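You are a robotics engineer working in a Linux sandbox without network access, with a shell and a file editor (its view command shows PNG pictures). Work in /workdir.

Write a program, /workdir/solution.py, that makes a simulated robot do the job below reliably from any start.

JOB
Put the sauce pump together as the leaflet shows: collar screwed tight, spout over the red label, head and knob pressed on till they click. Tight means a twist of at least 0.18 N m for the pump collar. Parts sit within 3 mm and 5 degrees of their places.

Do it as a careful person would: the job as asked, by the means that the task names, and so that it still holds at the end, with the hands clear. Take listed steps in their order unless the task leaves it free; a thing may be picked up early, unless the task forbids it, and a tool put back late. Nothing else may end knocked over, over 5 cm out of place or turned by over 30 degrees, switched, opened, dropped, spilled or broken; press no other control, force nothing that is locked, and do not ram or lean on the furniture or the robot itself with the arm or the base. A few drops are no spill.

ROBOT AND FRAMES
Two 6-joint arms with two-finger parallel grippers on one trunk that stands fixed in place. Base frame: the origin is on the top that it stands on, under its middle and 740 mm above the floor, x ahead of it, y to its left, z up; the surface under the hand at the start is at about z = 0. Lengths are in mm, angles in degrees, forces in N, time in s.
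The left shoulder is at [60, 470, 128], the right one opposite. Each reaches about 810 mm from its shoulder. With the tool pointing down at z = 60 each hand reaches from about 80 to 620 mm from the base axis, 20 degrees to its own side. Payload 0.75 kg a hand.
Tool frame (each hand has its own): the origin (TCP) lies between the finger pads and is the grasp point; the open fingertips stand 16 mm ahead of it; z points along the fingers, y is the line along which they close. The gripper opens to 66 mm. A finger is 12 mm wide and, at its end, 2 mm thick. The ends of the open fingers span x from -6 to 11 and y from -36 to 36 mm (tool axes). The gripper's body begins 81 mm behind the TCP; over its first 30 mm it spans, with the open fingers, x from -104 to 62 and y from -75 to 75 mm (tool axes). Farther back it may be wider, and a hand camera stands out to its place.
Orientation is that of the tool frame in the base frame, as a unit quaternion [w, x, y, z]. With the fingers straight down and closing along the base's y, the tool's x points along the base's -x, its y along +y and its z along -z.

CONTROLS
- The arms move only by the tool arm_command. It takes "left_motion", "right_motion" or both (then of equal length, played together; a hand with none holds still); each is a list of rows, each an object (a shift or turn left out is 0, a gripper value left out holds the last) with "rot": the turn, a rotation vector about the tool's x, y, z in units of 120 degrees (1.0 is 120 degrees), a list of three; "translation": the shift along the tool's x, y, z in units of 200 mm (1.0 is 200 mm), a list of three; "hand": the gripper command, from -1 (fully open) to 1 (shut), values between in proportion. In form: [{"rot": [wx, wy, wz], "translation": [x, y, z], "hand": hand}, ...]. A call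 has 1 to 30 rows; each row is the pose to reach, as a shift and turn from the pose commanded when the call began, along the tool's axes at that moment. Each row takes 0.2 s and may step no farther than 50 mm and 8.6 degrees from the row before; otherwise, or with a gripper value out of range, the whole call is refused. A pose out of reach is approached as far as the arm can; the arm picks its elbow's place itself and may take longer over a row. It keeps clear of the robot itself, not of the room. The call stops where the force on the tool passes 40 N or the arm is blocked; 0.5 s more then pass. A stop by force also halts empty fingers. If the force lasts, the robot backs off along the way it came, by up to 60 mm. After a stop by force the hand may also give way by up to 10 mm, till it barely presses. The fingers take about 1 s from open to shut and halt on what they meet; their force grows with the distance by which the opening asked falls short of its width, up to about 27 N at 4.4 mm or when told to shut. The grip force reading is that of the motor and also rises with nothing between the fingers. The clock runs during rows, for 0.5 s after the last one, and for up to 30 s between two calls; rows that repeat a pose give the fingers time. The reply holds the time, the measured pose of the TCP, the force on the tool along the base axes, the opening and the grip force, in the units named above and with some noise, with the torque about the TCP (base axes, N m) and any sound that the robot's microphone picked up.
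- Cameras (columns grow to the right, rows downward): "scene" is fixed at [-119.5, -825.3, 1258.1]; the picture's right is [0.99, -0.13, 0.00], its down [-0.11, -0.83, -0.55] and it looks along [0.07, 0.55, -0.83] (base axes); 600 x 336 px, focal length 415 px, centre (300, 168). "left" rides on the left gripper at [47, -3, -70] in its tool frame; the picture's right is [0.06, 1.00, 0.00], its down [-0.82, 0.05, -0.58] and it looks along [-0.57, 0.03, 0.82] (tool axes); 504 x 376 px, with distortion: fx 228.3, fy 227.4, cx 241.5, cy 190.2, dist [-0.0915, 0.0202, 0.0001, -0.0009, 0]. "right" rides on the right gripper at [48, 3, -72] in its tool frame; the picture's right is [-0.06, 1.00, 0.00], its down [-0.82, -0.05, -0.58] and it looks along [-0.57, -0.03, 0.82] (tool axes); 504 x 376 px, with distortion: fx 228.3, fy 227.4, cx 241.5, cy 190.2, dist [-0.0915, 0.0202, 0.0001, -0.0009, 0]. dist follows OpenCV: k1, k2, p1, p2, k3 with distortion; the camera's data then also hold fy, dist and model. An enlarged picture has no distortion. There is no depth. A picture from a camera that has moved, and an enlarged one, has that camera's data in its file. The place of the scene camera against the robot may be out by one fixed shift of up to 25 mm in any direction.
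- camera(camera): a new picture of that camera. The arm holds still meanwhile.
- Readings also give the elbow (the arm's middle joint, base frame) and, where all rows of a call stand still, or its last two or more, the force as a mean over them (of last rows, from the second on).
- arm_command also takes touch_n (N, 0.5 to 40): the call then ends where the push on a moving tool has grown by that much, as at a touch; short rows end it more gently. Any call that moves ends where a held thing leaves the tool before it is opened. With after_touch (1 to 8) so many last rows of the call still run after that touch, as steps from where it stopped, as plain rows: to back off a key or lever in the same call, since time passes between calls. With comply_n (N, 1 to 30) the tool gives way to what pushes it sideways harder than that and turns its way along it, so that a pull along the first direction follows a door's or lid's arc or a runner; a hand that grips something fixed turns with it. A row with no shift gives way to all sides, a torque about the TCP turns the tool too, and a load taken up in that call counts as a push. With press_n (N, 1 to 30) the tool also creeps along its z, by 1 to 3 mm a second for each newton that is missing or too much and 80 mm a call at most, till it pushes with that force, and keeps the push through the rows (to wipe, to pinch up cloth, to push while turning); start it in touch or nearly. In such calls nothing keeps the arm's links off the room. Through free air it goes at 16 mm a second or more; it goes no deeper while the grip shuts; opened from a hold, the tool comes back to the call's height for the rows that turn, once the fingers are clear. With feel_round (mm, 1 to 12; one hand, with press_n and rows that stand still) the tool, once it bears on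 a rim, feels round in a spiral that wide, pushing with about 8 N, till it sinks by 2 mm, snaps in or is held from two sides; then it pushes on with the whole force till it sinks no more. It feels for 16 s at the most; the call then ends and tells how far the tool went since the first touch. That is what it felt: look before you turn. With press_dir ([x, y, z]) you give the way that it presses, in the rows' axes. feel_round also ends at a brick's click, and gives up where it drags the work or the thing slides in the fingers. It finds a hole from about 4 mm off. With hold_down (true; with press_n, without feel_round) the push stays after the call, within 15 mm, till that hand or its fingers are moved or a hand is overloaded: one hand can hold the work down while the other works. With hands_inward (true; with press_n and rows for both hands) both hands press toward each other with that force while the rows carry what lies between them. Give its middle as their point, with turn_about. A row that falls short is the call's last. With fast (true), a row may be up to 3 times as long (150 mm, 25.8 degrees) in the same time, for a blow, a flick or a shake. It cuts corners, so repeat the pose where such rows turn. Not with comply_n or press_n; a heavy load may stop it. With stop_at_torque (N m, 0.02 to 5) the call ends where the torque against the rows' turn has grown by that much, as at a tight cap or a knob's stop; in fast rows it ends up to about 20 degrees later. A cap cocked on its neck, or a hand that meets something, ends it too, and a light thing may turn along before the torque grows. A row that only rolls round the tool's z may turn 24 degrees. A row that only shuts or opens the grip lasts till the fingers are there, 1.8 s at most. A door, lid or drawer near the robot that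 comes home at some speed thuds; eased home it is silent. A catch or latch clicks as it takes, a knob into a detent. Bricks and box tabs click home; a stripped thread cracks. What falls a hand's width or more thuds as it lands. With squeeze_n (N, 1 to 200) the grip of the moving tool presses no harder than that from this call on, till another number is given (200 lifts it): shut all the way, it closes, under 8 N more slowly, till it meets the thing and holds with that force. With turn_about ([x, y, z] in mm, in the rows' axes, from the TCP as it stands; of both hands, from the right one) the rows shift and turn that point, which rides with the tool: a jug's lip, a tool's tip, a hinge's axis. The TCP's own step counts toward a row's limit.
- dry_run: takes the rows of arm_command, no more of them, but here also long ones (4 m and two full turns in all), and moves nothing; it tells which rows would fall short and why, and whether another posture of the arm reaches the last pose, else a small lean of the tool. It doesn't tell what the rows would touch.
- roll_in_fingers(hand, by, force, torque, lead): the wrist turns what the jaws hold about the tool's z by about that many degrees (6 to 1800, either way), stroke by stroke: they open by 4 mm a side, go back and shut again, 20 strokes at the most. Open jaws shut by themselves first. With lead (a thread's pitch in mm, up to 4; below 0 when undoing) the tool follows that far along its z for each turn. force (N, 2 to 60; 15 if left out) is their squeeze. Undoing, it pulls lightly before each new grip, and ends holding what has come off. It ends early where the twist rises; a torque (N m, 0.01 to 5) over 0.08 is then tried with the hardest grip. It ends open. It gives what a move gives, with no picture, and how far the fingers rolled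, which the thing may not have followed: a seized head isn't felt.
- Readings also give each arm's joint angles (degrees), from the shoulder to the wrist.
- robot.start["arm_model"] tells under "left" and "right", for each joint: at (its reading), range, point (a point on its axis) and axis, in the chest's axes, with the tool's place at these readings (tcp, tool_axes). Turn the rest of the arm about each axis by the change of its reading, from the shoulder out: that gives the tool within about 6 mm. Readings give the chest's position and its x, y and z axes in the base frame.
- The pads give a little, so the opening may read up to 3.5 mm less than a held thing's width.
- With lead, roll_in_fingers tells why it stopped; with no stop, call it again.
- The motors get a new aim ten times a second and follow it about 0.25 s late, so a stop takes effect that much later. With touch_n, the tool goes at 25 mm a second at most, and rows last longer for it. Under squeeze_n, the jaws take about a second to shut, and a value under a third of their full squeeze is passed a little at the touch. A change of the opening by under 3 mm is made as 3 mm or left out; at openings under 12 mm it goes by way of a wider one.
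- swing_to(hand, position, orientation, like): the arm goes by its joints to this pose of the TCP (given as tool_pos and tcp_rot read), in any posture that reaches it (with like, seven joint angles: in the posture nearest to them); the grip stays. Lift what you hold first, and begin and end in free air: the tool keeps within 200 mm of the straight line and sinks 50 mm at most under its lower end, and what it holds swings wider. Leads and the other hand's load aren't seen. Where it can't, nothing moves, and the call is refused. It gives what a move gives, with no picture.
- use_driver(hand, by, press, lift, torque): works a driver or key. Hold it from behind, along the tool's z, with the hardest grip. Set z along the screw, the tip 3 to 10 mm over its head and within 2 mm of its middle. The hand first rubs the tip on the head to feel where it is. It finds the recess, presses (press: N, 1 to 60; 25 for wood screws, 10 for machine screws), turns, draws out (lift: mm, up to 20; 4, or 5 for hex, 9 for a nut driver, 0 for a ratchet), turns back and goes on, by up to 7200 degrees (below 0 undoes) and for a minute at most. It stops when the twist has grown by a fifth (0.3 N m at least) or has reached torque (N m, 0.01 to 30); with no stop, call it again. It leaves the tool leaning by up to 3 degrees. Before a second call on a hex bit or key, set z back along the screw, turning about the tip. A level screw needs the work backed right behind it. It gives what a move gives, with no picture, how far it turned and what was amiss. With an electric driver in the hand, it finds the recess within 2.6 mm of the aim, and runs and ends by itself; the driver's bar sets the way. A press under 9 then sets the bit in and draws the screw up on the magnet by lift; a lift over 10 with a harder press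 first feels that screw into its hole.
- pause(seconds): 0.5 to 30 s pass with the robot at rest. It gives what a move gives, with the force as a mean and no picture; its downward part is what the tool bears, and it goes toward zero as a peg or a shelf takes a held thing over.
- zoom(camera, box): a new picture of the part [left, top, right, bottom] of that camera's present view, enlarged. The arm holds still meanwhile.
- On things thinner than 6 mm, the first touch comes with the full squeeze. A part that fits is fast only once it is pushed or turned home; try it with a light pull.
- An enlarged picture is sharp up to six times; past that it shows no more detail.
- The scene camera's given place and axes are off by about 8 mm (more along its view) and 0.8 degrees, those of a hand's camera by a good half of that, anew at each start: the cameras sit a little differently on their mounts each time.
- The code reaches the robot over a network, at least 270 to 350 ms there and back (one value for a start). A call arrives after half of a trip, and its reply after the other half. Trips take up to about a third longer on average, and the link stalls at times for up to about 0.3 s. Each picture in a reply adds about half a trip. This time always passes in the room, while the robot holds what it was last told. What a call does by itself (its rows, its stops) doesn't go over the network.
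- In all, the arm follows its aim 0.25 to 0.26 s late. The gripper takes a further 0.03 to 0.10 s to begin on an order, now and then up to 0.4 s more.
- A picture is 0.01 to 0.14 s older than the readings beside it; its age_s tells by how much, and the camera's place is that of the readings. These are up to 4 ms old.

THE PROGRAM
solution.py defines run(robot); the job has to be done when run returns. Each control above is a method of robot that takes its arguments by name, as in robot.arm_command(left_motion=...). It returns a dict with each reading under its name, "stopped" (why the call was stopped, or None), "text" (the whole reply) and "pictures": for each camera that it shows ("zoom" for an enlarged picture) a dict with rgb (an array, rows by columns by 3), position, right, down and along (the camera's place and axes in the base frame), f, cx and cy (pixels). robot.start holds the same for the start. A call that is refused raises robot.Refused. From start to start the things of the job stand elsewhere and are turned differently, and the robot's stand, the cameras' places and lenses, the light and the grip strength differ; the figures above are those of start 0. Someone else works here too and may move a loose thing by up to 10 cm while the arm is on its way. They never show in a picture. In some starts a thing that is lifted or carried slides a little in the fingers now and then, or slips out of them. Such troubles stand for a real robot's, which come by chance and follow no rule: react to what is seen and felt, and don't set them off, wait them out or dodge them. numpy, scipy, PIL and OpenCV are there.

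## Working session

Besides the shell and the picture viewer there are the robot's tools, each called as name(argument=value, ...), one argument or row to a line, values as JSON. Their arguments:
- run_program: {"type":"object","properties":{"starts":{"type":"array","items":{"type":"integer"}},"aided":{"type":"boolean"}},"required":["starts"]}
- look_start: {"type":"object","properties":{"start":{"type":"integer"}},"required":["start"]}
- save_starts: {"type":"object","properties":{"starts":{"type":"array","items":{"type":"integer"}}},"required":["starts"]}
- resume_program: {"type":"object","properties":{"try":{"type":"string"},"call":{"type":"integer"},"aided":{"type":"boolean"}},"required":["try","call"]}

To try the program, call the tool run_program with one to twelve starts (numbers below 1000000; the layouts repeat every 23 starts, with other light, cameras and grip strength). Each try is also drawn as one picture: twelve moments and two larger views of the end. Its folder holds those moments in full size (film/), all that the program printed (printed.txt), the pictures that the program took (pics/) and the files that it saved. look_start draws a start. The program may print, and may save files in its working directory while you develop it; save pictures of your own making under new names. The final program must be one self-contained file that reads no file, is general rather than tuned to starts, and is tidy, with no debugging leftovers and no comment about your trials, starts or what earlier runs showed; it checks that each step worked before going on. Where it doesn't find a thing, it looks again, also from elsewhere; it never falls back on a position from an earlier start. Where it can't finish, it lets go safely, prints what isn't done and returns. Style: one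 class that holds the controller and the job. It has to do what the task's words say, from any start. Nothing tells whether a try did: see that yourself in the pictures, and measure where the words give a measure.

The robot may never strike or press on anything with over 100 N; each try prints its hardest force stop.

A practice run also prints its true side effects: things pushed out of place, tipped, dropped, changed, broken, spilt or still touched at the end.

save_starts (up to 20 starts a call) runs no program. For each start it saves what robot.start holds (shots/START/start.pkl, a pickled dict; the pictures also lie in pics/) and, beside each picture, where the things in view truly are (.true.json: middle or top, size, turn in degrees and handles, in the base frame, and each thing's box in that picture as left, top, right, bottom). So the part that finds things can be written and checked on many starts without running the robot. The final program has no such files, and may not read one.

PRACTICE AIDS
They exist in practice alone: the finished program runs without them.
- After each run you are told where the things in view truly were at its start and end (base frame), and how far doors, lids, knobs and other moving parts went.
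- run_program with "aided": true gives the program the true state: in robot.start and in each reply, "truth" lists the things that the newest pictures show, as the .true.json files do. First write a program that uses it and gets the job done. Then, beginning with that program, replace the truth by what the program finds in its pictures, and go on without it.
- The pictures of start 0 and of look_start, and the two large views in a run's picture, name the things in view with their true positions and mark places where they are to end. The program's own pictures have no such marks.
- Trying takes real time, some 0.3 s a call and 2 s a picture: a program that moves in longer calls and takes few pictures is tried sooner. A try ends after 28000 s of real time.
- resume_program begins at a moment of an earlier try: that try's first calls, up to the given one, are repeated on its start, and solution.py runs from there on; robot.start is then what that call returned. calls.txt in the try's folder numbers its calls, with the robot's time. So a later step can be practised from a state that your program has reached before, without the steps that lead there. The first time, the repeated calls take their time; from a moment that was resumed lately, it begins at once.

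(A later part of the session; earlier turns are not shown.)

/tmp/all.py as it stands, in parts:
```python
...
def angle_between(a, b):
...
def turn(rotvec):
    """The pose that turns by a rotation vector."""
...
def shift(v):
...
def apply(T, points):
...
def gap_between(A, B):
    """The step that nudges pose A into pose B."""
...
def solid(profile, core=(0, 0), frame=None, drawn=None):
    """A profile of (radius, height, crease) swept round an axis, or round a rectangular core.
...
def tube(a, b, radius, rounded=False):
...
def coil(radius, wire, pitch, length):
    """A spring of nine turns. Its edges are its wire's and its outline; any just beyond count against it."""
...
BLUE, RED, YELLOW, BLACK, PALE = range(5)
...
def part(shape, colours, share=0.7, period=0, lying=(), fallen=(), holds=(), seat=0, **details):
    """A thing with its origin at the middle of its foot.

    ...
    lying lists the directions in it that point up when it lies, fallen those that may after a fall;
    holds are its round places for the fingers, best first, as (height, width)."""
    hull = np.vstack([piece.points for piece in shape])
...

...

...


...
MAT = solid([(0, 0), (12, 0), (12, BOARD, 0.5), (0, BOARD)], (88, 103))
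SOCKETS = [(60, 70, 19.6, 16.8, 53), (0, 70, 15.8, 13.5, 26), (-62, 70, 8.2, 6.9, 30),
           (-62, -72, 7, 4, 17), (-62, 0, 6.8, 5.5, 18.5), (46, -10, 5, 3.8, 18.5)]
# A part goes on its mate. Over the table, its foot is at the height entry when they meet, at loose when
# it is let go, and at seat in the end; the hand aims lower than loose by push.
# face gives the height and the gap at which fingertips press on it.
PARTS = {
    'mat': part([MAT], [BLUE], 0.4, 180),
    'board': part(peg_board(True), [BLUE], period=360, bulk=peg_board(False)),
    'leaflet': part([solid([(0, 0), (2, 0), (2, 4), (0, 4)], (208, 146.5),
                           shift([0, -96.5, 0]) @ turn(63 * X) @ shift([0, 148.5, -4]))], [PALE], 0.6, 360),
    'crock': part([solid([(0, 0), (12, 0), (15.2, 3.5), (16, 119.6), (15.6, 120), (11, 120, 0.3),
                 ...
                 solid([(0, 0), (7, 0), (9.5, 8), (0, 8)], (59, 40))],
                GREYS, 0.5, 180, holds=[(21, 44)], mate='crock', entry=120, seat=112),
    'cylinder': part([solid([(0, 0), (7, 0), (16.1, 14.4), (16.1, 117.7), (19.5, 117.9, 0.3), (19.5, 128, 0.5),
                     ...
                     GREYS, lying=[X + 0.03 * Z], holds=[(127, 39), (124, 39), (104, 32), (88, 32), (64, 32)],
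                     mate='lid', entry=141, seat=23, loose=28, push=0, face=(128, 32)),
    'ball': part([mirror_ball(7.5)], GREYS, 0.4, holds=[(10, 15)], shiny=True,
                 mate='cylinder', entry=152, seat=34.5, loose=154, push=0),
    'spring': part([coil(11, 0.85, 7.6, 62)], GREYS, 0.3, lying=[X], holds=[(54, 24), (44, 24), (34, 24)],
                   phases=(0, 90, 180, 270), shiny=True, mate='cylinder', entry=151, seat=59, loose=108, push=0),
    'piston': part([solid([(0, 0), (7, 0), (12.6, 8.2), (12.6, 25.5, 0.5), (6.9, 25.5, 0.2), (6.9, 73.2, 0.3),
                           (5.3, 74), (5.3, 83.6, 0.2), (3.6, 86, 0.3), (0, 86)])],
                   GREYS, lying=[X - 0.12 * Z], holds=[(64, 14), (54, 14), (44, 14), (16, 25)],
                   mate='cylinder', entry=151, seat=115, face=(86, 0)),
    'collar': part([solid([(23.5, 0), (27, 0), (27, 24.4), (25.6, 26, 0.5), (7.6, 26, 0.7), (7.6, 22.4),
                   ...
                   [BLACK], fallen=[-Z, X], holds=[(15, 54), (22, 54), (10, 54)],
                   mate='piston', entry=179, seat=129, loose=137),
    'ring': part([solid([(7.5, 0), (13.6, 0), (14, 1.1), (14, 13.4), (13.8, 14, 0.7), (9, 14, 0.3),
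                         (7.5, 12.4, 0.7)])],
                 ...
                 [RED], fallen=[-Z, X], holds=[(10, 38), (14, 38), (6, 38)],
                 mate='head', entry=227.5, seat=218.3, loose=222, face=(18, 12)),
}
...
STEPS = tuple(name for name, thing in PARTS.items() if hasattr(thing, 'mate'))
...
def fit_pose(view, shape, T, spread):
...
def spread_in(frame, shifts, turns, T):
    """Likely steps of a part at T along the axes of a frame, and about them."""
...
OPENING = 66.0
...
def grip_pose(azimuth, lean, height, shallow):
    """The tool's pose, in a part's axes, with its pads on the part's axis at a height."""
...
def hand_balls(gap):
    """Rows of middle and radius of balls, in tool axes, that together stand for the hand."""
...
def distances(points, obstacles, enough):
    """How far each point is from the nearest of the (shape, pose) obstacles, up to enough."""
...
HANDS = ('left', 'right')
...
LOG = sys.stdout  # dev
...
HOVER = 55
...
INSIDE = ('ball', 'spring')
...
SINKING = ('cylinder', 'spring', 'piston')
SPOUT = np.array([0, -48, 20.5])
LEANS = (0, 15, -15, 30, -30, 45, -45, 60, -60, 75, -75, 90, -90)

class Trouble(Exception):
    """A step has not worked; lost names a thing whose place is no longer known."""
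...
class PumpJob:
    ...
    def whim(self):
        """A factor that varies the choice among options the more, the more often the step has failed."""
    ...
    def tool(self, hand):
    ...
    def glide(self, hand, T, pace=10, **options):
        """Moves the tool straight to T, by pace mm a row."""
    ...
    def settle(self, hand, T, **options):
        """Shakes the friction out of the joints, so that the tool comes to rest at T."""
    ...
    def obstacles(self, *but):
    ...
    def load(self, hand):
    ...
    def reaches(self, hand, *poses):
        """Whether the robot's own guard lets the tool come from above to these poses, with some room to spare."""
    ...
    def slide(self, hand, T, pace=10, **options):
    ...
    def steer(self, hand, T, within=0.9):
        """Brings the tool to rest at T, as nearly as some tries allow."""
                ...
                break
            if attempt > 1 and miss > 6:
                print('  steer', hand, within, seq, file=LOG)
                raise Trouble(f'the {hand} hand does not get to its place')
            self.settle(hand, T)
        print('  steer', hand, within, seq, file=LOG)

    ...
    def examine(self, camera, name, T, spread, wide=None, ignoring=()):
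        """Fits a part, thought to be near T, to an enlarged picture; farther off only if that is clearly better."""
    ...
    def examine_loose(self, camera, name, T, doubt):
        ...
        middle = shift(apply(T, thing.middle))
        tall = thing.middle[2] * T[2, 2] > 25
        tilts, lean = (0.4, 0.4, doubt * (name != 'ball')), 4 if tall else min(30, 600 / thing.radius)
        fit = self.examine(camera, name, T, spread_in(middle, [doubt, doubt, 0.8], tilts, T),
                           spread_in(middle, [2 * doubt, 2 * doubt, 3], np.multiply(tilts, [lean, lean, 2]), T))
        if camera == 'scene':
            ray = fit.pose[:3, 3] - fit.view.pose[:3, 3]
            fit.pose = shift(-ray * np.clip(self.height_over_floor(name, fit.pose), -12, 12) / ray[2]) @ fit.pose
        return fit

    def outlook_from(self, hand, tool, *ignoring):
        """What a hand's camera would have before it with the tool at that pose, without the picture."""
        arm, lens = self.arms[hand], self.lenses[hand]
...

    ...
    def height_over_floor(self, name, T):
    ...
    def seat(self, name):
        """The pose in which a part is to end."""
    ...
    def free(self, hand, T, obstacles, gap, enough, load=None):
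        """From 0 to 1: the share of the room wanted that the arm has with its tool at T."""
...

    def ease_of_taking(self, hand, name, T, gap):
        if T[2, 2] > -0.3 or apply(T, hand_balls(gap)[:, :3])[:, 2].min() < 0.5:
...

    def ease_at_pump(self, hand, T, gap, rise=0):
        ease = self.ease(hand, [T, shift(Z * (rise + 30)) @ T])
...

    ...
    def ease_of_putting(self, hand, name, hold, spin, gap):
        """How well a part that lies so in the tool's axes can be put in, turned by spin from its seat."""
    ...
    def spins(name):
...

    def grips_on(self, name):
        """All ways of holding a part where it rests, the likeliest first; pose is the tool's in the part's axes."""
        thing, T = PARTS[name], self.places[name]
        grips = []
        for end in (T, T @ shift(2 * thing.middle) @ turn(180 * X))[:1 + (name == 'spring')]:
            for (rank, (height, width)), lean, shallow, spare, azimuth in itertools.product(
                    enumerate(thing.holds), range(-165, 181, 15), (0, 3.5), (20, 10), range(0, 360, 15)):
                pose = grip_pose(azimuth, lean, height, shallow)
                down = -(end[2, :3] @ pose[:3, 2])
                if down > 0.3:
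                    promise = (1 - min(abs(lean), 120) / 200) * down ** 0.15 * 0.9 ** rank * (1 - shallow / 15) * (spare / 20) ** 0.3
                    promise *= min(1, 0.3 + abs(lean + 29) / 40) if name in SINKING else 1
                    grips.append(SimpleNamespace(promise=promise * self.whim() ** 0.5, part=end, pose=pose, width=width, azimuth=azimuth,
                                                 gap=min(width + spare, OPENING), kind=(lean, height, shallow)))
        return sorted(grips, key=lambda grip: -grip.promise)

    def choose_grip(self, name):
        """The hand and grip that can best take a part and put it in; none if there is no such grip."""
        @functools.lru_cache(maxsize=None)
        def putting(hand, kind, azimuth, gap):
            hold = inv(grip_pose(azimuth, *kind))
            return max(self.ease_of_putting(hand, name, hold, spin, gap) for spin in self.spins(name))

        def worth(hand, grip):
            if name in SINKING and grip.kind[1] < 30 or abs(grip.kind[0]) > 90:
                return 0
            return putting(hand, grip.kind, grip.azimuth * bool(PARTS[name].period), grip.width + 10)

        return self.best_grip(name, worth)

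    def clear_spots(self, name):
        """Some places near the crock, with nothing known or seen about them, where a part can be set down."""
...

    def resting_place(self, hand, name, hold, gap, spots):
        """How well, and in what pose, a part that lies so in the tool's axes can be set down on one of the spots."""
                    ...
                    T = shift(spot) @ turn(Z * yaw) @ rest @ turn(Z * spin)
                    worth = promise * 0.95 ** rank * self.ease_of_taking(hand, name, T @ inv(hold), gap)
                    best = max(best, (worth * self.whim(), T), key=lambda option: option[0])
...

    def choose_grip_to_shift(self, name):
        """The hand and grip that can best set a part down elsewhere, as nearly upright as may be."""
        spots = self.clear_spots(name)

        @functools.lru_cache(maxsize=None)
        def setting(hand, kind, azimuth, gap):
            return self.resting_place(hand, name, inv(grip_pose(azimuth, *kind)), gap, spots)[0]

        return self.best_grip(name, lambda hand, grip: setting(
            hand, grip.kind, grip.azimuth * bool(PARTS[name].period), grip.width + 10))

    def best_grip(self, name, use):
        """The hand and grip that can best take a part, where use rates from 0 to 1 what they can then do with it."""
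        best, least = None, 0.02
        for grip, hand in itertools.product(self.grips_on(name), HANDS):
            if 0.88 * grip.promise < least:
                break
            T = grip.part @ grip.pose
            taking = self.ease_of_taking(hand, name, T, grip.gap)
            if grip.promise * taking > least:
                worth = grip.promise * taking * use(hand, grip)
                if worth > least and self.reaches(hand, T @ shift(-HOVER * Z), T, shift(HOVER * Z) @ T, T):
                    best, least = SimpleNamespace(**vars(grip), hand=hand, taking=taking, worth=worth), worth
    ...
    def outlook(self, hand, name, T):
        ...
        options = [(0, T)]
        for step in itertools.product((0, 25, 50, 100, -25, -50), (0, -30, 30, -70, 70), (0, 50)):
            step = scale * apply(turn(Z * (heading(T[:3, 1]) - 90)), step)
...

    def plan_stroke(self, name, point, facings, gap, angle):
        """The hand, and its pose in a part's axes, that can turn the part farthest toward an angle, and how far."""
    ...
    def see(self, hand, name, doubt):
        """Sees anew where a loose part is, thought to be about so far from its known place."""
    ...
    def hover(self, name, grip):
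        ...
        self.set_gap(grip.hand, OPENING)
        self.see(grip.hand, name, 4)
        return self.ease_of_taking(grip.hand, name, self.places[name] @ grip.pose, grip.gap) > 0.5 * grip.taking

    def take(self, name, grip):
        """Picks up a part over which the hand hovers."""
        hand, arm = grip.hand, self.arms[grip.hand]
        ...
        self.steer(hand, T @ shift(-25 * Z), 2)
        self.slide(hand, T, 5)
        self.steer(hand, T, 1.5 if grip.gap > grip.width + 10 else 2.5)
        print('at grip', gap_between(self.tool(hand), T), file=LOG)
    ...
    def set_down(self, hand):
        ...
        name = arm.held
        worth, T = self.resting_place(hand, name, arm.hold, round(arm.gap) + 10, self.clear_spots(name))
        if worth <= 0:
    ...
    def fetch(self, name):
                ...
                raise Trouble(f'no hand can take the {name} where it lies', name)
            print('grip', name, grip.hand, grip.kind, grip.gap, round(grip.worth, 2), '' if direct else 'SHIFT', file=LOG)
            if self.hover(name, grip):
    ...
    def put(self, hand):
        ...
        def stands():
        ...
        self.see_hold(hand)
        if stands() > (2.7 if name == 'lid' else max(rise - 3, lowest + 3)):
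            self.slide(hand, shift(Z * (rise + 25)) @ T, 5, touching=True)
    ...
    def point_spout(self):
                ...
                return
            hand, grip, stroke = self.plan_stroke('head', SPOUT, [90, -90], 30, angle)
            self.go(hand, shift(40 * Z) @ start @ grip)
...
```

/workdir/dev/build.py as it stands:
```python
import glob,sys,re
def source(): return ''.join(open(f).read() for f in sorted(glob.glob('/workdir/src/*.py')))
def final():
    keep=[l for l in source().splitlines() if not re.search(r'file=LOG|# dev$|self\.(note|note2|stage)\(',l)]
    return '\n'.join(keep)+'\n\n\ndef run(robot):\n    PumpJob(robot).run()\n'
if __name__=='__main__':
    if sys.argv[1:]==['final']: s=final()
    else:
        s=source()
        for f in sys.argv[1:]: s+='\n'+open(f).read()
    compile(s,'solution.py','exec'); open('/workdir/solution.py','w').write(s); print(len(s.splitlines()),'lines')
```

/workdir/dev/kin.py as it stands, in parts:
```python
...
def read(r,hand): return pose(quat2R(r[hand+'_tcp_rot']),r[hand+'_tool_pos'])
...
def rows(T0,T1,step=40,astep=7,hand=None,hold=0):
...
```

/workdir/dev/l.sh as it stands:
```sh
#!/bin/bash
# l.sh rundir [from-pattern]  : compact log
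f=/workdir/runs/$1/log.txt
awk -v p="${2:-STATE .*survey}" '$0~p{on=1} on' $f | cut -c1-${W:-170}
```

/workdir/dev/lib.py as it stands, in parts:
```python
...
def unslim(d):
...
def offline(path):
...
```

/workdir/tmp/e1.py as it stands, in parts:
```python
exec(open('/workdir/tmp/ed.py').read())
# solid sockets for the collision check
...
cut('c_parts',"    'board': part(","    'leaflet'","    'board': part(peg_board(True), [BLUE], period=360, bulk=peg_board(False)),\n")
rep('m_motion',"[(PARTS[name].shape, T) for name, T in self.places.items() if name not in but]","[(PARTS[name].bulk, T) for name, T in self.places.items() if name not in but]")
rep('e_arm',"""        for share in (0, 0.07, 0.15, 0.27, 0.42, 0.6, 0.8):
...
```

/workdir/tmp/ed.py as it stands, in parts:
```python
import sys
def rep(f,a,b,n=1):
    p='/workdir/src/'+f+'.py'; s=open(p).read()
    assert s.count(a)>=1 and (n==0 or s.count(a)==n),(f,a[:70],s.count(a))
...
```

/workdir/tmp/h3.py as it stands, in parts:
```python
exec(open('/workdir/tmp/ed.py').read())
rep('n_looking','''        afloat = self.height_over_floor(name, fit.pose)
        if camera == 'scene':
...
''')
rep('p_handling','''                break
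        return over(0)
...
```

```bash
cd /workdir && W=150 dev/l.sh 035_start64 "STATE .*_spring" | sed -n 14,62p; W=150 dev/l.sh 034_start69 "STATE .*_piston" | grep -B8 -m1 TROUBLE
```

```text
  fit 330 piston left 0.76/0.76 180 moved [-0.   0.1  0.   0.1  0.1  0. ] tilt 0.5 vs truth [-1.9 -3.   2.2] 1
  steer left 0.9 [0.9]
  fit 332 piston left 0.76/0.76 180 moved [-0.  0.  0. -0.  0.  0.] tilt 0.2 vs truth [-2.  -2.1  2.2] 0
  steer left 1.2 [0.8]
  st h33 334 lag [ 0.   1.3 -1.9  0.4  0.2  0. ] F [-1.1, 4.2, -3.7] M [0.02, 0.04, -0.01] gap 12.6  []
  st h27 335 lag [ 0.4 -0.4  0.7 -0.1  0.1  0.1] F [2.0, -8.5, 1.7] M [0.05, 0.12, -0.06] gap 12.6  []
  st h21 336 lag [ 0.6 -0.4  0.7 -0.2  0.1 -0. ] F [1.1, -7.8, 1.8] M [0.06, 0.14, -0.03] gap 12.6  []
  st h15 337 lag [ 0.7 -0.3 -0.1 -0.2  0.1  0. ] F [1.6, -9.5, 1.5] M [0.09, 0.05, 0.0] gap 12.6  []
  st h9 338 lag [ 0.6  0.3 -0.2 -0.3  0.1  0.1] F [1.4, -9.2, 2.3] M [0.1, 0.03, 0.01] gap 12.6  []
  st h3 339 lag [ 0.3  1.4 -1.   0.2  0.  -0. ] F [-0.4, 2.7, -3.4] M [-0.16, 0.0, 0.05] gap 12.6  []
  st h-3 340 lag [ 0.2  0.6  4.8 -0.5 -0.   0. ] F [-0.1, -2.2, 3.2] M [0.19, -0.08, 0.03] gap 12.6  []
  st h-4 341 lag [ 0.3  0.4  5.7 -0.5 -0.   0. ] F [-0.4, 0.8, 0.6] M [-0.01, -0.12, 0.03] gap 12.6  []
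  fit 342 piston left 0.74/0.74 125 moved [-0.1  0.6  0.1  1.   0.2 -0. ] tilt 0.5 vs truth [-1.9 -2.4  1.8] 0
  fit 350 lid left 0.88/0.88 340 moved [ 0.6 -0.3  1.7 -0.2 -0.1 -0.1] tilt 0.2 vs truth [-1.4 -3.4  1.2] 0
  fit 351 piston left 0.66/0.66 192 moved [-1.1  1.3  2.7  0.2  0.3  0. ] tilt 0.4 vs truth [-1.6 -2.1  2.7] 0
inspect piston [-1.3  1.5  2.7] 0.4
  fit 355 piston left 0.78/0.78 169 moved [-0.7  1.6  0.3  0.1 -0.1 -0. ] tilt 0.1 vs truth [-1.2 -1.8  3. ] 0
  steer left 1.2 [2.8, 1.2, 1.4, 1.2, 2.0, 1.3, 2.1, 0.5]
  st press -0 365 lag [-0.5 -0.   3.4 -0.4 -0.1 -0. ] F [0.7, -4.7, 3.3] M [0.07, 0.09, 0.03] gap 0.0  []
  st press -3 366 lag [-0.3  0.5  6.5 -0.5 -0.1 -0. ] F [1.0, -1.4, 3.7] M [0.09, 0.08, -0.11] gap 0.0  []
  st press -6 367 lag [-0.7  0.6  9.7 -0.6 -0.1 -0. ] F [-1.3, 3.6, 2.2] M [-0.03, -0.05, 0.02] gap 0.0  []
  st press -9 368 lag [-0.7  0.5 12.7 -0.4  0.1 -0. ] F [-1.3, 5.0, 4.4] M [-0.06, -0.01, -0.01] gap 0.0  []
  st press -12 369 lag [-0.5 -0.1 15.7 -0.4  0.  -0. ] F [-1.0, 3.7, 11.4] M [0.1, 0.12, -0.04] gap 0.0  []
  st press -15 370 lag [-0.6 -0.3 18.8 -0.6 -0.2 -0. ] F [-0.9, 2.8, 11.0] M [0.16, 0.1, -0.12] gap 0.0  []
  st press -18 371 lag [-0.6 -0.3 21.8 -0.6 -0.2 -0. ] F [-0.8, 3.4, 12.0] M [-0.02, 0.15, 0.02] gap 0.0  []
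  st press -21 372 lag [-0.5 -0.1 24.8 -0.8 -0.1 -0.2] F [-0.6, 0.8, 15.2] M [0.01, 0.13, -0.1] gap 0.0  []
  st press -24 373 lag [-0.8 -0.  27.8 -0.6 -0.1 -0.2] F [-1.4, 7.3, 16.4] M [0.03, 0.16, -0.12] gap 0.0  []
  st press -27 374 lag [-0.5  0.1 30.8 -0.9 -0.2 -0.2] F [-2.5, 8.3, 18.2] M [0.0, 0.17, -0.05] gap 0.0  []
  st press -30 375 lag [-0.5 -0.3 33.8 -0.7 -0.1 -0.2] F [-2.1, 3.6, 24.8] M [0.27, 0.24, -0.05] gap 0.0  []
  st press -33 376 lag [-0.6 -0.5 36.8 -0.2  0.  -0.2] F [-3.1, 11.2, 20.1] M [0.03, 0.14, -0.04] gap 0.0  []
stopped stopped in row 16 (left hand): the force on the tool passed its limit at 40 N (the readings are from after the stop); the commanded pose is no
  st press -36 377 lag [-1.4 -0.3 39.9 -0.9  0.1 -0.3] F [1.0, -2.5, 2.0] M [0.06, -0.03, 0.03] gap 0.0 stopped in row 16 (left hand): the force on th
  fit 383 lid left 0.90/0.90 330 moved [ 0.8 -1.9  1.5 -0.2 -0.2  0. ] tilt 0.2 vs truth [-1.4 -3.8  1. ] 0
  fit 384 piston left 0.64/0.64 192 moved [-1.2  1.3  2.3  0.3  0.3 -0. ] tilt 0.4 vs truth [-1.6 -2.4  2.3] 0
  fit 385 piston left 0.68/0.68 193 moved [-0.9  0.9 -1.2 -0.4 -0.1 -0. ] tilt 0.4 vs truth [-1.3 -2.9  2.3] 0
inspect piston [-0.8  0.6  2.3] 0.4
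TROUBLE the piston is not home 
cpu 159 mem 346
STATE 385_trouble call 385
  fit 392 lid left 0.87/0.87 220 moved [-0.2  0.   1.4 -0.2 -0.  -0. ] tilt 0.2 vs truth [-1.7 -3.7  0.9] 0
  fit 393 piston left 0.68/0.68 201 moved [-0.7  0.9  2.3 -0.3 -0.2  0. ] tilt 0.4 vs truth [-1.4 -2.8  2.3] 0
inspect piston [-0.5  0.6  2.3] 0.4
  fit 399 piston right 0.56/0.56 164 moved [-1.6  0.7 -0.1  0.1 -0.1 -0. ] tilt 0.1 vs truth [-2.3 -3.   2.2] 0
  steer right 1.2 [4.3, 3.5, 2.6, 1.4, 2.1, 2.1, 1.0]
  st press -1 408 lag [ 0.5  0.4  1.2  0.8 -0.3  0. ] F [2.9, 11.9, 8.4] M [-0.08, 0.05, 0.02] gap 0.0  []
  st press -4 409 lag [-0.2 -1.   3.8  0.2 -0.1 -0.1] F [-1.3, -7.5, -0.7] M [0.07, 0.0, 0.07] gap 0.0  []
  st press -7 410 lag [-0.2  1.5  7.2  0.7  0.  -0.2] F [1.3, 0.5, 5.2] M [0.02, -0.04, -0.04] gap 0.0  []
  st press -10 411 lag [-0.2 -1.   9.8  0.4 -0.2 -0.1] F [-1.0, -6.3, 3.6] M [0.08, -0.01, -0.01] gap 0.0  []
  st press -13 412 lag [-0.1 -0.4 12.5  0.5  0.  -0.1] F [-0.8, 1.2, 10.1] M [-0.09, -0.01, -0.05] gap 0.0  []
  dry right hand would fall short: row 21 (row 21: joint 6 at its end (1 is at the shoulder); short by 12.0 mm and 65.0 degrees; no clear posture reac
  SHORT right hand out of reach, approached as far as the arm can: row 2 (row 2: the arm would meet the robot's body; short by 13.0 mm and 4.0 degrees
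  fit 472 collar right 0.69/0.39 250 moved [1.5 1.6 0.9 0.1 0.2 4.9] tilt 12.4 vs truth [ 1.9 -0.   0.2] 12
  SHORT right hand out of reach, approached as far as the arm can: row 1 (row 1: the arm would meet the robot's body; short by 11.0 mm and 1.0 degrees
  fit 474 collar right 0.67/0.41 295 moved [-0.1  0.1  0.2  0.1  0.2  0.6] tilt 12.4 vs truth [1.8 0.1 0.4] 12
  SHORT right hand out of reach, approached as far as the arm can: row 1 (row 1: the arm would meet the robot's body; short by 41.0 mm and 3.0 degrees
  SHORT right hand out of reach, approached as far as the arm can: row 1 (row 1: the arm would meet the robot's body; short by 40.0 mm and 3.0 degrees
  steer right 2 [36.2, 36.3, 36.1]
TROUBLE the right hand does not get to its place 
```

```bash
cd /workdir && cat > tmp/b1.py <<'EOF'
import re,glob,numpy as np,collections
D=collections.defaultdict(list)
for f in glob.glob('runs/03[45]*/log.txt'):
    on=False; rows=[]
    for l in open(f):
        on|='survey' in l
        m=re.match(r'\s+fit \d+ (\w+) (left|right) ([\d.]+)/\S+ \d+ moved \[(.*?)\] tilt (\S+) vs truth \[(.*?)\] (\S+)',l)
        if on and m and float(m[3])>0.45:
            e=np.array(m[6].split(),float)
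            if abs(e).max()<9: rows.append((m[1],float(m[5])>45,e[2]))
    for n,ly,z in rows: D[n,ly].append(z)
for k,v in sorted(D.items()): print(k,len(v),round(np.mean(v),2),round(np.std(v),2))
EOF
python3 tmp/b1.py; grep -h "^inspect" runs/03[45]*/log.txt | tr -d '[]' | awk '{a[$2]=a[$2]" "$5} END{for(k in a) print k, a[k]}'; cat dev/shapefit.py | head -60
```

```text
('ball', False) 44 -0.2 1.04
('collar', False) 132 0.55 0.57
('crock', False) 35 -0.18 0.3
('cylinder', False) 219 -0.18 0.58
('head', False) 116 0.28 0.75
('head', True) 49 0.56 0.75
('knob', False) 110 -0.28 0.6
('lid', False) 315 0.13 0.5
('piston', False) 182 0.81 0.96
('piston', True) 9 1.14 0.38
('ring', False) 143 0.92 0.57
('spring', False) 113 -0.75 1.33
('spring', True) 8 -0.2 0.3
lid  0.7 0. 0.5 0.3 0. 0.3 0.2 -0.1 0.2 0.4 0.5 1.3 0.2 1.3 0.5 0.6 0.4
piston  -3.3 4.5 0.2 -0.7 2.3 0.3 1.1 0.2 1.5 1.5 0.7 1.7 0.5 1.7 1.8 2.7 2.3 2.3 0.7 1.3 0.2 13.6
ring  26.9 0.4 27.2 0.8 1.9 0.9 22.8 1. 2.4 1. 1.3 1.2 2.4 0.9 1.4 1.7 1.2 14.4 1.1 21.2 1.2
knob  1.4 0.1 2.7 1.5 1.9 0.2 2.5 0.5 1.4 -0.3 1.5 0.4 1.9 0.1 2.2 0.4 3.2 0.3 1.1 -0.3 2.1 0.4
cylinder  0. -0.6 -0.4 -0.1 -0.1 0.2 0.2 -0. -0.4 -0.8 0.1 0.7 0.5 -0.3 -0.1 -0.3 -0.2
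head  7.2 -0.6 7.1 0.6 6.7 -0.5 7.7 1. 6. 0.6 6.6 -0.8 7.8 0.6 6.9 0.8 6.6 1. 5.4 -0.2 6.2 0.1
collar  7.3 -0.3 7.8 0.6 7.3 0.1 7.8 0.1 7.1 0.7 7.6 0.6 7.7 0.2 7.7 0.3 7.8 0.4 8.2 0.8 7.9 0.4 8.5 0.2 7.4 0.3
from scipy.spatial import cKDTree
def shapefit(make,p0,cases,rounds=(6,4,3,2,2),sig=2.0,verbose=True):
    """cases: list of dict(views=[(view,extra)],T,spread). make(p,extra)->shape"""
    p=np.array(p0,float); sig=np.broadcast_to(sig,len(p))
    for c in cases: c.setdefault('pose',c['T'])
    for reach in rounds:
        n=len(p); H=np.diag(1/sig**2); g=(np.array(p0)-p)/sig**2; cache={}
        def mk(k,x):
            if (k,x) not in cache:
                q=p.copy()
                if k>=0: q[k]+=0.05
                cache[k,x]=make(q,x)
            return cache[k,x]
        for c in cases:
            A=[];B=[];r=[];w=[]
            for v,x in c['views']:
                e=edges_seen(v,mk(-1,x),c['pose'],4)
                if len(e.pixels)<5: continue
                off,cl=match_edges(v,e,reach); J=[]
                eye=apply(inv(c['pose']),v.pose[:3,3]); sp=0.7*norm(c['pose'][:3,3]-v.pose[:3,3])/v.f
                def dist(k):
                    rows=np.vstack([piece_edges(pc,eye,sp) for pc in mk(k,x)]); P=apply(c['pose'],rows[:,:3])
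                    i=cKDTree(P).query(e.points)[1]; a=project(v,P[i]); t=project(v,P[i]+.05*rows[i,3:6]@c['pose'][:3,:3].T)-a
                    nn=t[:,::-1]*[1,-1]/(norm(t,axis=1)[:,None]+1e-12); nn*=np.sign((nn*e.normals).sum(1))[:,None]
                    return ((a-e.pixels)*nn).sum(1)
                d0=dist(-1); lim=3*v.f/norm(c['pose'][:3,3]-v.pose[:3,3])
                J=np.array([(dist(k)-d0)/.05 for k in range(n)]).T; good=abs(J).max(1)<lim
                A.append(J*good[:,None]); B.append(np.einsum('ni,nij->nj',e.normals,e.motion)@c['spread']); r.append(off); w.append(good*e.weights*cl/(1+(off/(reach/2))**2)**2)
            A=np.vstack(A);B=np.vstack(B);r=np.concatenate(r);w=np.concatenate(w)
            u=np.linalg.lstsq(c['spread'],gap_between(c['T'],c['pose']),rcond=None)[0]
            Hb=inv(B.T@(B*w[:,None])+np.eye(len(u))); Hab=A.T@(B*w[:,None]); gb=B.T@(w*r)-u
            H+=A.T@(A*w[:,None])-Hab@Hb@Hab.T; g+=A.T@(w*r)-Hab@Hb@gb; c['_']=(Hb,Hab,gb); c['rms']=np.sqrt((w*r*r).sum()/w.sum()); c['w']=w.mean()
        d=np.linalg.solve(H,g); p+=d
        for c in cases:
            Hb,Hab,gb=c['_']; c['pose']=nudged(c['pose'],c['spread']@(Hb@(gb-Hab.T@d)))
    if verbose: print('p',np.round(p,2).tolist(),'\nsd',np.sqrt(np.diag(inv(H))),'\nrms',np.array([c['rms'] for c in cases]),'\nw',np.array([c['w'] for c in cases]))
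    return p
```

```bash
cd /workdir && cat > tmp/b2.py <<'EOF'
import sys,time; sys.path.insert(0,'dev')
from lib import *
name=sys.argv[1]; items=[]
for f in sorted(glob.glob(f'runs/03[45]*/fits/*{name}.pkl')):
    d,_,T,pose,poses,t=pickle.load(open(f,'rb'))
    if d['camera']=='scene' or not t or t['tilt']>14: continue
    m=apply(pose,PARTS[name].middle)-t['centre']
    if norm(m)>8: continue
    items.append((f,d,shift(-Z*m[2])@pose,t,poses))
items=items[::3]; print(len(items))
V={'piston':{'old':PARTS['piston'].shape,
 'r+.1':[solid([(0,0),(7,0),(12.7,8.2),(12.7,25.5,.5),(7,25.5,.2),(7,73.2,.3),(5.4,74),(5.4,83.6,.2),(3.7,86,.3),(0,86)])],
 'r+.1b':[solid([(0,0),(7,0),(12.7,8.2),(12.7,26,.5),(7,26,.2),(7,73.5,.3),(5.3,74),(5.3,83.6,.2),(3.6,86,.3),(0,86)])]},
 'ring':{'old':PARTS['ring'].shape,
 'a':[solid([(7.6,0),(13.7,0),(14.1,1.1),(14.1,13.4),(13.9,14,.7),(9.1,14,.3),(7.6,12.4,.7)])],
 'b':[solid([(7.5,0),(14,0),(14,14,.7),(9,14,.3),(7.5,12.4,.7)])],
 'c':[solid([(7.6,0),(14,0),(14,14,.7),(9.1,14,.3),(7.6,12.5,.7)])]}}[name]
out={k:[] for k in V}
for f,d,T,t,poses in items:
    v=unslim(d); v.screens=v.screens+[(PARTS[n].shape,P) for n,P in poses.items() if n not in (name,'board','mat')]
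    for k,shape in V.items():
        fit=fit_pose(v,shape,T,spread_in(T,[1,1,2],[1,1,0],T)); out[k].append((fit.seen,apply(fit.pose,PARTS[name].middle)[2]-t['centre'][2]))
for k in V: print(name,k,np.mean(out[k],0),np.std(out[k],0))
EOF
(timeout 500 python3 tmp/b2.py piston > tmp/s3a.txt &  timeout 500 python3 tmp/b2.py ring > tmp/s3b.txt; wait); cat tmp/s3a.txt tmp/s3b.txt
```

```text
59
piston old [0.7  0.81] [0.07 0.87]
piston r+.1 [0.7  0.16] [0.07 0.7 ]
piston r+.1b [0.7  0.38] [0.07 0.76]
48
ring old [0.73 0.86] [0.08 0.55]
ring a [0.72 0.19] [0.08 0.55]
ring b [ 0.72 -0.11] [0.09 0.52]
ring c [ 0.71 -0.2 ] [0.08 0.53]
```

```bash
cd /workdir && cat > tmp/e2.py <<'EOF'
exec(open('/workdir/tmp/ed.py').read())
rep('c_parts',"(60, 70, 19.6, 16.8, 53), (0, 70, 15.8, 13.5, 26)","(60, 70, 19.6, 16.8, 54), (0, 70, 15.8, 13.5, 27.5)")
rep('c_parts',"holds=[(10, 15)]","holds=[(11.5, 15)]")
rep('c_parts',"coil(11, 0.85, 7.6, 62)","coil(10.9, 0.72, 7.6, 62)")
rep('c_parts',"""(12.6, 8.2), (12.6, 25.5, 0.5), (6.9, 25.5, 0.2), (6.9, 73.2, 0.3),
                           (5.3, 74), (5.3, 83.6, 0.2), (3.6, 86, 0.3), (0, 86)])],""","""(12.7, 8.2), (12.7, 25.5, 0.5), (7, 25.5, 0.2), (7, 73.2, 0.3),
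                           (5.4, 74), (5.4, 83.6, 0.2), (3.7, 86, 0.3), (0, 86)])],""")
cut('c_parts',"    'ring': part(","    'knob'","""    'ring': part([solid([(7.5, 0), (14, 0), (14, 14, 0.7), (9, 14, 0.3), (7.5, 12.4, 0.7)])],
                 [YELLOW], fallen=[X], holds=[(10.5, 28), (14, 28)],
                 mate='piston', entry=201, safe=193, seat=155, face=(14, 20)),
    'head': part([solid([(5.5, 0, 0.3), (12.9, 0, 0.3), (14, 0.8), (14, 29), (13.6, 30, 0.3), (5, 30), (5, 37.3),
                         (3.4, 39.3, 0.2), (0, 39.3), (0, 13), (5.5, 13)]),
                  SPOUT, tube([0, -65.7, 16.6], [0, -70.6, 7.2], 5.4)],
                 [BLACK], 0.4, 360, lying=[0.13 * Y + X, 0.13 * Y - X],
                 holds=[(18, 28), (6, 28), (16, 11, SPOUT.frame), (28, 11, SPOUT.frame), (40, 11, SPOUT.frame)],
                 mate='piston', entry=201, safe=198, seat=188.5, loose=194, face=(30, 17)),
""")
rep('c_parts',"SOCKETS = [","SPOUT = tube([0, -13, 21.3], [0, -63.8, 19.2], 5.4, True)\nSOCKETS = [")
rep('c_parts',"""# A part goes on its mate. Over the table, its foot is at the height entry when they meet, at loose when
# it is let go, and at seat in the end; the hand aims lower than loose by push.""","""# A part goes on its mate. Over the table, its foot is at the height entry when they meet, at safe when it
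# would stay by itself, at loose when it is let go, and at seat in the end; the hand aims lower than loose by push.""")
rep('c_parts',"entry=120, seat=112","entry=120, safe=114.7, seat=112")
rep('c_parts',"entry=141, seat=23","entry=141, safe=110, seat=23")
rep('c_parts',"entry=152, seat=34.5","entry=152, safe=157, seat=34.5")
rep('c_parts',"mate='cylinder', entry=151, seat=59","mate='cylinder', entry=151, safe=132, seat=59")
rep('c_parts',"entry=151, seat=115","entry=151, safe=135, seat=115")
rep('c_parts',"entry=179, seat=129","entry=179, safe=160, seat=129")
rep('c_parts',"entry=227.5, seat=218.3","entry=227.5, safe=225, seat=218.3")
rep('c_parts',"holds are its round places for the fingers, best first, as (height, width).","holds are its round places for the fingers, best first, as (height, width) and, off its axis, a frame.")
rep('m_motion',"SPOUT = np.array([0, -48, 20.5])\n","")
rep('p_handling',"self.plan_stroke('head', SPOUT, ","self.plan_stroke('head', apply(SPOUT.frame, 35 * Z), ")
rep('p_handling',"if stands() > (2.7 if name == 'lid' else max(rise - 3, lowest + 3)):","if stands() > max(thing.safe - thing.seat, (lowest + 3) * (name in INSIDE)):")
# loose parts
cut('n_looking',"        tall = thing.middle[2]","    def outlook_from",'''        tall = thing.middle[2] * T[2, 2] > 25
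        tilts = np.array([0.4, 0.4, doubt]) * (name != 'ball')
        lean = 4 if tall else min(30, 600 / thing.radius)
        fit = self.examine(camera, name, T, spread_in(middle, [doubt, doubt, 0.8], tilts, T),
                           spread_in(middle, [2 * doubt, 2 * doubt, 3], tilts * [lean, lean, 2], T))
        high, ray = self.height_over_floor(name, fit.pose), fit.pose[:3, 3] - fit.view.pose[:3, 3]
        if camera == 'scene' or thing.shiny and abs(high) < 6:
            fit.pose = shift(-ray * np.clip(high, -12, 12) / ray[2]) @ fit.pose
        return fit

''')
# steering
rep('m_motion',"""            if attempt > 1 and miss > 6:
                print('  steer', hand, within, seq, file=LOG)
                raise Trouble(f'the {hand} hand does not get to its place')
            self.settle(hand, T)
""","""            if attempt > 1 and miss > 6 or not self.settle(hand, T):
                print('  steer', hand, within, seq, file=LOG)
                raise Trouble(f'the {hand} hand does not get to its place')
""")
# taking
rep('p_handling',"""        self.see(grip.hand, name, 4)
        return self.ease_of_taking(grip.hand, name, self.places[name] @ grip.pose, grip.gap) > 0.5 * grip.taking
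""","""        self.see(grip.hand, name, 4)
        T = self.places[name] @ grip.pose
        return (norm(gap_between(grip.part @ grip.pose, T)) < 2.5
                or self.ease_of_taking(grip.hand, name, T, grip.gap, grip.width) > 0.5 * grip.taking)
""")
rep('p_handling',"""        self.slide(hand, T, 5)
        self.steer(hand, T, 1.5 if""","""        if not self.glide(hand, T, 5) or norm(gap_between(self.tool(hand), T)[:3]) > 8:
            self.slide(hand, T @ shift(-HOVER * Z))
            raise Trouble(f'something is in the way to the {name}', name)
        self.steer(hand, T, 1.5 if""")
rep('p_handling',"self.resting_place(hand, name, arm.hold, round(arm.gap) + 10, self.clear_spots(name))","self.resting_place(hand, name, arm.hold, round(arm.gap) + 2, self.clear_spots(name))")
rep('p_handling',"print('grip', name, grip.hand, grip.kind, grip.gap,","print('grip', name, grip.hand, grip.kind[:3], grip.gap,")
cut('o_planning',"    def ease_of_taking","    def ease_at_pump",'''    def ease_of_taking(self, hand, name, T, gap, width):
        """How well the fingers, open by gap, get round a part of that width, and hold nothing else when they shut."""
        if T[2, 2] > -0.3 or apply(T, hand_balls(gap)[:, :3])[:, 2].min() < 0.5:
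            return 0
        hover = T @ shift(-HOVER * Z)
        ease = self.ease(hand, [T, hover, shift(HOVER * Z) @ T])
        if ease <= 0 or self.free(hand, T, self.obstacles(), gap, 0.5) < 1:
            return 0
        tips = apply(T, hand_balls(width + 4)[:, :3])
        if distances(tips, self.obstacles('mat'), 2).min() < 0.5:
            return 0
        return (ease * self.free(hand, shift(9 * Z) @ T, self.obstacles(name), gap, 9)
                * self.free(hand, hover, self.obstacles(), OPENING, 10))

''')
cut('o_planning',"    def grips_on","    def clear_spots",'''    def grips_on(self, name):
        """All ways of holding a part where it rests, the likeliest first; pose is the tool's in the part's axes."""
        thing, T = PARTS[name], self.places[name]
        grips = []
        for end in (T, T @ shift(2 * thing.middle) @ turn(180 * X))[:1 + (name == 'spring')]:
            for (rank, (height, width, *frame)), lean, shallow, spare, azimuth in itertools.product(
                    enumerate(thing.holds), range(-165, 181, 15), (0, 3.5), (20, 10), range(0, 360, 15)):
                pose = functools.reduce(np.matmul, [*frame, grip_pose(azimuth, lean, height, shallow)])
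                down, slant = -(end[2, :3] @ pose[:3, 2]), angle_between(-Z, pose[:3, 2])
                if down > 0.3:
                    promise = (1 - min(slant, 120) / 200) * down ** 0.15 * 0.9 ** rank * (1 - shallow / 15) * (spare / 20) ** 0.3
                    if name in SINKING:
                        promise *= min(1, 0.3 + abs(lean + 29) / 40) / (1 + (lean > 45))
                    grips.append(SimpleNamespace(
                        promise=promise * self.whim() ** 0.5, part=end, pose=pose, width=width, slant=slant,
                        gap=min(width + spare, OPENING), kind=(lean, height, shallow, azimuth * bool(thing.period))))
        return sorted(grips, key=lambda grip: -grip.promise)

    def choose_grip(self, name):
        """The hand and grip that can best take a part and put it in; none if there is no such grip."""
        def putting(hand, grip):
            if name in SINKING and grip.pose[2, 3] < 30 or grip.slant > 95:
                return 0
            return max(self.ease_of_putting(hand, name, inv(grip.pose), spin, grip.width + 10) for spin in self.spins(name))

        return self.best_grip(name, putting)

''')
rep('o_planning',"def resting_place(self, hand, name, hold, gap, spots):","def resting_place(self, hand, name, hold, width, spots):")
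rep('o_planning',"worth = promise * 0.95 ** rank * self.ease_of_taking(hand, name, T @ inv(hold), gap)","""ease = self.ease_of_taking(hand, name, shift(3 * Z) @ T @ inv(hold), width + 10, width)
                    worth = promise * 0.95 ** rank * ease""")
cut('o_planning',"        spots = self.clear_spots(name)\n","    def outlook",'''        spots = self.clear_spots(name)
        return self.best_grip(name, lambda hand, grip: self.resting_place(hand, name, inv(grip.pose), grip.width, spots)[0])

    def best_grip(self, name, use):
        """The hand and grip that can best take a part, where use rates from 0 to 1 what they can then do with it."""
        best, least, uses = None, 0.02, {}
        for grip, hand in itertools.product(self.grips_on(name), HANDS):
            if 0.88 * grip.promise < least:
                break
            T = grip.part @ grip.pose
            taking = self.ease_of_taking(hand, name, T, grip.gap, grip.width)
            if grip.promise * taking > least:
                if (hand, grip.kind) not in uses:
                    uses[hand, grip.kind] = use(hand, grip)
                worth = grip.promise * taking * uses[hand, grip.kind]
                if worth > least and self.reaches(hand, T @ shift(-HOVER * Z), T, shift(HOVER * Z) @ T, T):
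                    best, least = SimpleNamespace(**vars(grip), hand=hand, taking=taking, worth=worth), worth
        return best

''')
rep('o_planning',"(0, 25, 50, 100, -25, -50), (0, -30","(0, 25, 50, 100, -25, -50, -100, -160), (0, -30")
EOF
python3 tmp/e2.py && cat > tmp/bench.py <<'EOF'
# offline planning benchmark: python3 tmp/bench.py part1,part2 [mod rem]
import sys,time; sys.path.insert(0,'dev')
from lib import *
import re
states={}
for f in sorted(glob.glob('runs/0[2-9]*/state_*_survey.pkl')+glob.glob('runs/0[2-9]*/state_*_found.pkl')):
    states[int(re.search(r'start(\d+)',f)[1])%23]=f
names=sys.argv[1].split(',') if sys.argv[1]!='all' else STEPS
mod,rem=(int(sys.argv[2]),int(sys.argv[3])) if len(sys.argv)>2 else (1,0)
for L,f in sorted(states.items()):
    if L%mod!=rem: continue
    J=offline(f); J.reaches=lambda *a:True; J.failures=0; out=[]; J.mounted=[]
    if not hasattr(J,'rng'): J.rng=np.random.default_rng(0)
    for name in STEPS:
        if name in names and name in J.places:
            t=time.time(); g=J.choose_grip(name)
            out.append(f'{name[:3]} '+(f'{g.hand[0]}{g.kind[:3]}{g.gap:.0f} {g.worth:.2f}' if g else 'NONE').replace(', ',',')+(f' {time.time()-t:.0f}s' if time.time()-t>8 else ''))
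        J.places[name]=J.seat(name); J.mounted.append(name)
    print('L',L,'; '.join(out),flush=True)
EOF
(timeout 560 python3 tmp/bench.py all 2 0 > tmp/s3a.txt 2>&1 &  timeout 560 python3 tmp/bench.py all 2 1 > tmp/s3b.txt 2>&1; wait); cat tmp/s3a.txt tmp/s3b.txt | sort -k2 -n
```

```text
L 0 lid r(0,21,0)64 0.94; cyl l(45,127,0)59 0.68; bal r(0,11.5,0)35 0.97; spr l(-60,54,0)44 0.61; pis r(15,64,0)34 0.87; col r(-30,15,0)66 0.74; rin r(0,10.5,0)48 0.97; hea l(-30,18,0)48 0.77; kno r(0,10,0)58 0.95
L 1 lid r(0,21,0)64 0.98; cyl l(15,127,0)59 0.87; bal l(0,11.5,0)35 0.98; spr l(15,54,0)44 0.87; pis l(15,64,0)34 0.87; col r(0,15,0)66 0.89; rin l(-15,10.5,0)48 0.85; hea l(-60,6,0)48 0.55; kno r(-15,10,0)58 0.85
L 2 lid r(0,21,0)64 0.96; cyl l(15,127,0)59 0.86; bal l(0,11.5,0)35 0.97; spr l(0,54,0)44 0.85; pis l(15,64,0)34 0.86; col r(-15,15,0)66 0.87; rin l(-15,10.5,0)48 0.83; hea l(90,16,0)31 0.46; kno r(-15,10,0)58 0.85
L 3 lid r(0,21,0)64 0.95; cyl r(0,127,0)59 0.97; bal r(0,11.5,0)35 0.97; spr r(0,54,0)44 0.97; pis l(30,64,0)34 0.77; col r(0,15,0)66 0.94; rin r(0,10.5,0)48 0.97; hea r(-30,18,0)48 0.74; kno r(0,10,0)58 0.92
L 4 lid r(15,21,0)64 0.87; cyl l(15,127,0)59 0.86; bal l(0,11.5,0)35 0.98; spr l(0,54,0)44 0.99; pis r(15,64,0)34 0.89; col l(0,15,0)66 0.96; rin l(0,10.5,0)48 0.98; hea l(90,6,0)48 0.45; kno r(-30,10,0)58 0.79
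L 5 lid r(0,21,0)64 0.96; cyl l(15,127,0)59 0.88; bal l(0,11.5,0)35 0.97; spr l(0,54,0)44 0.92; pis l(-90,44,3.5)34 0.30; col r(0,15,0)66 0.95; rin l(0,10.5,0)48 0.88; hea l(-75,6,0)48 0.51; kno r(-15,10,0)58 0.85
L 6 lid r(0,21,0)64 0.92; cyl l(15,127,0)59 0.88; bal l(0,11.5,0)35 0.97; spr l(0,54,0)44 0.98; pis l(0,64,0)34 0.99; col l(0,15,0)66 0.98; rin l(0,10.5,0)48 0.98; hea l(0,18,0)48 0.90; kno r(-15,10,0)58 0.82
L 7 lid r(0,21,0)64 0.95; cyl l(30,127,0)59 0.79; bal l(0,11.5,0)35 0.98; spr l(45,54,0)44 0.71; pis l(15,64,0)34 0.86; col r(0,15,0)66 0.95; rin l(-15,10.5,0)48 0.83; hea l(60,6,3.5)48 0.43; kno r(0,10,0)58 0.90
L 8 lid r(0,21,0)64 0.96; cyl l(15,127,0)59 0.86; bal l(0,11.5,0)35 0.98; spr l(0,54,0)44 0.97; pis l(0,64,0)34 0.88; col r(0,15,0)66 0.93; rin l(0,10.5,0)48 0.92; hea l(-60,6,0)48 0.55; kno r(-15,10,0)58 0.84
L 9 lid r(0,21,0)64 0.95; cyl l(15,127,0)59 0.87; bal l(0,11.5,0)35 0.98; spr l(0,54,0)44 0.99; pis l(0,64,0)34 0.97; col r(-15,15,0)66 0.84; rin l(0,10.5,0)48 0.97; hea l(-60,6,0)48 0.54; kno r(-15,10,0)58 0.85
L 10 lid r(0,21,0)64 0.96; cyl l(15,127,0)59 0.87; bal l(0,11.5,0)35 0.86; spr l(0,54,0)44 0.96; pis l(0,64,0)34 0.98; col r(0,15,0)66 0.87; rin l(0,10.5,0)48 0.97; hea l(60,6,3.5)38 0.28; kno r(-15,10,0)58 0.85
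L 11 lid r(-15,21,0)64 0.86; cyl l(0,127,0)59 0.94; bal l(0,11.5,0)35 0.97; spr l(0,54,0)44 0.96; pis l(-60,44,0)34 0.49; col r(-15,15,0)66 0.84; rin l(0,10.5,0)48 0.98; hea l(0,18,0)48 0.90; kno r(-30,10,0)58 0.75
L 12 lid r(0,21,0)64 0.94; cyl r(45,127,0)59 0.70; bal l(0,11.5,3.5)35 0.24; spr l(0,54,0)44 0.96; pis l(0,64,0)34 0.86; col r(0,15,0)66 0.92; rin l(0,10.5,0)48 0.83; hea l(-15,18,0)48 0.83; kno r(-15,10,0)58 0.87
L 13 lid r(0,21,0)64 0.95; cyl l(15,127,0)59 0.86; bal l(0,11.5,0)35 0.97; pis l(0,64,0)34 0.96; col r(0,15,0)66 0.83; rin l(0,10.5,0)48 0.97; hea l(60,6,0)48 0.57; kno r(-15,10,0)58 0.83
L 14 lid r(-15,21,0)64 0.86; cyl l(15,127,0)59 0.86; bal l(-30,11.5,0)35 0.79; spr l(0,54,0)44 0.98; pis l(0,64,0)34 0.98; col r(-30,15,0)66 0.78; rin l(0,10.5,0)48 0.98; hea l(0,18,0)48 0.90; kno r(-30,10,0)58 0.77
L 15 lid r(0,21,0)64 0.96; cyl l(30,127,0)59 0.78; bal l(0,11.5,0)35 0.94; spr l(15,54,0)44 0.86; pis r(0,64,0)34 0.98; col r(0,15,0)66 0.96; rin l(-15,10.5,0)48 0.82; hea l(60,6,0)48 0.49; kno r(0,10,0)58 0.89
L 16 lid r(0,21,0)64 0.94; cyl l(15,127,0)59 0.90; bal l(0,11.5,0)35 0.98; spr r(0,54,0)44 0.97; pis l(0,64,0)34 0.96; col r(0,15,0)66 0.94; rin l(0,10.5,0)48 0.97; hea l(-75,6,0)48 0.50; kno r(-15,10,0)58 0.87
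L 17 lid r(0,21,0)64 0.94; cyl l(45,127,0)59 0.69; bal r(0,11.5,0)35 0.97; spr l(-75,54,0)44 0.56; pis r(0,64,0)34 0.96; col r(0,15,0)66 0.94; rin r(0,10.5,0)48 0.96; hea l(90,16,3.5)31 0.31; kno r(0,10,0)58 0.95
L 18 lid r(0,21,0)64 0.95; cyl l(15,127,0)59 0.87; bal l(0,11.5,0)35 0.94; spr l(-60,54,0)44 0.61; pis l(0,64,0)34 0.98; col r(0,15,0)66 0.96; rin l(0,10.5,0)48 0.95; hea l(90,16,3.5)21 0.30; kno r(-15,10,0)58 0.84
L 19 lid r(-15,21,0)64 0.87; cyl l(15,127,0)59 0.86; bal l(0,11.5,0)35 0.94; spr l(0,54,0)44 0.99; pis l(0,64,0)34 0.96; col r(15,15,0)66 0.86; rin l(0,10.5,0)48 0.97; hea l(-60,6,0)48 0.54; kno l(0,10,0)58 0.87
L 20 lid r(0,21,0)64 0.92; cyl l(15,127,0)59 0.86; bal l(0,11.5,0)35 0.90; spr l(0,54,0)44 0.97; pis l(-60,64,0)34 0.60; col r(-15,15,0)66 0.86; rin l(0,10.5,0)48 0.90; hea l(-60,6,0)48 0.54; kno l(15,10,0)58 0.92
L 21 lid r(0,21,0)64 0.96; cyl l(15,127,0)59 0.86; bal l(-15,11.5,0)35 0.87; spr r(0,54,0)44 0.90; pis l(0,64,0)34 0.96; col r(0,15,0)66 0.96; rin l(0,10.5,0)48 0.97; hea l(60,6,0)48 0.57; kno r(-15,10,0)58 0.83
```

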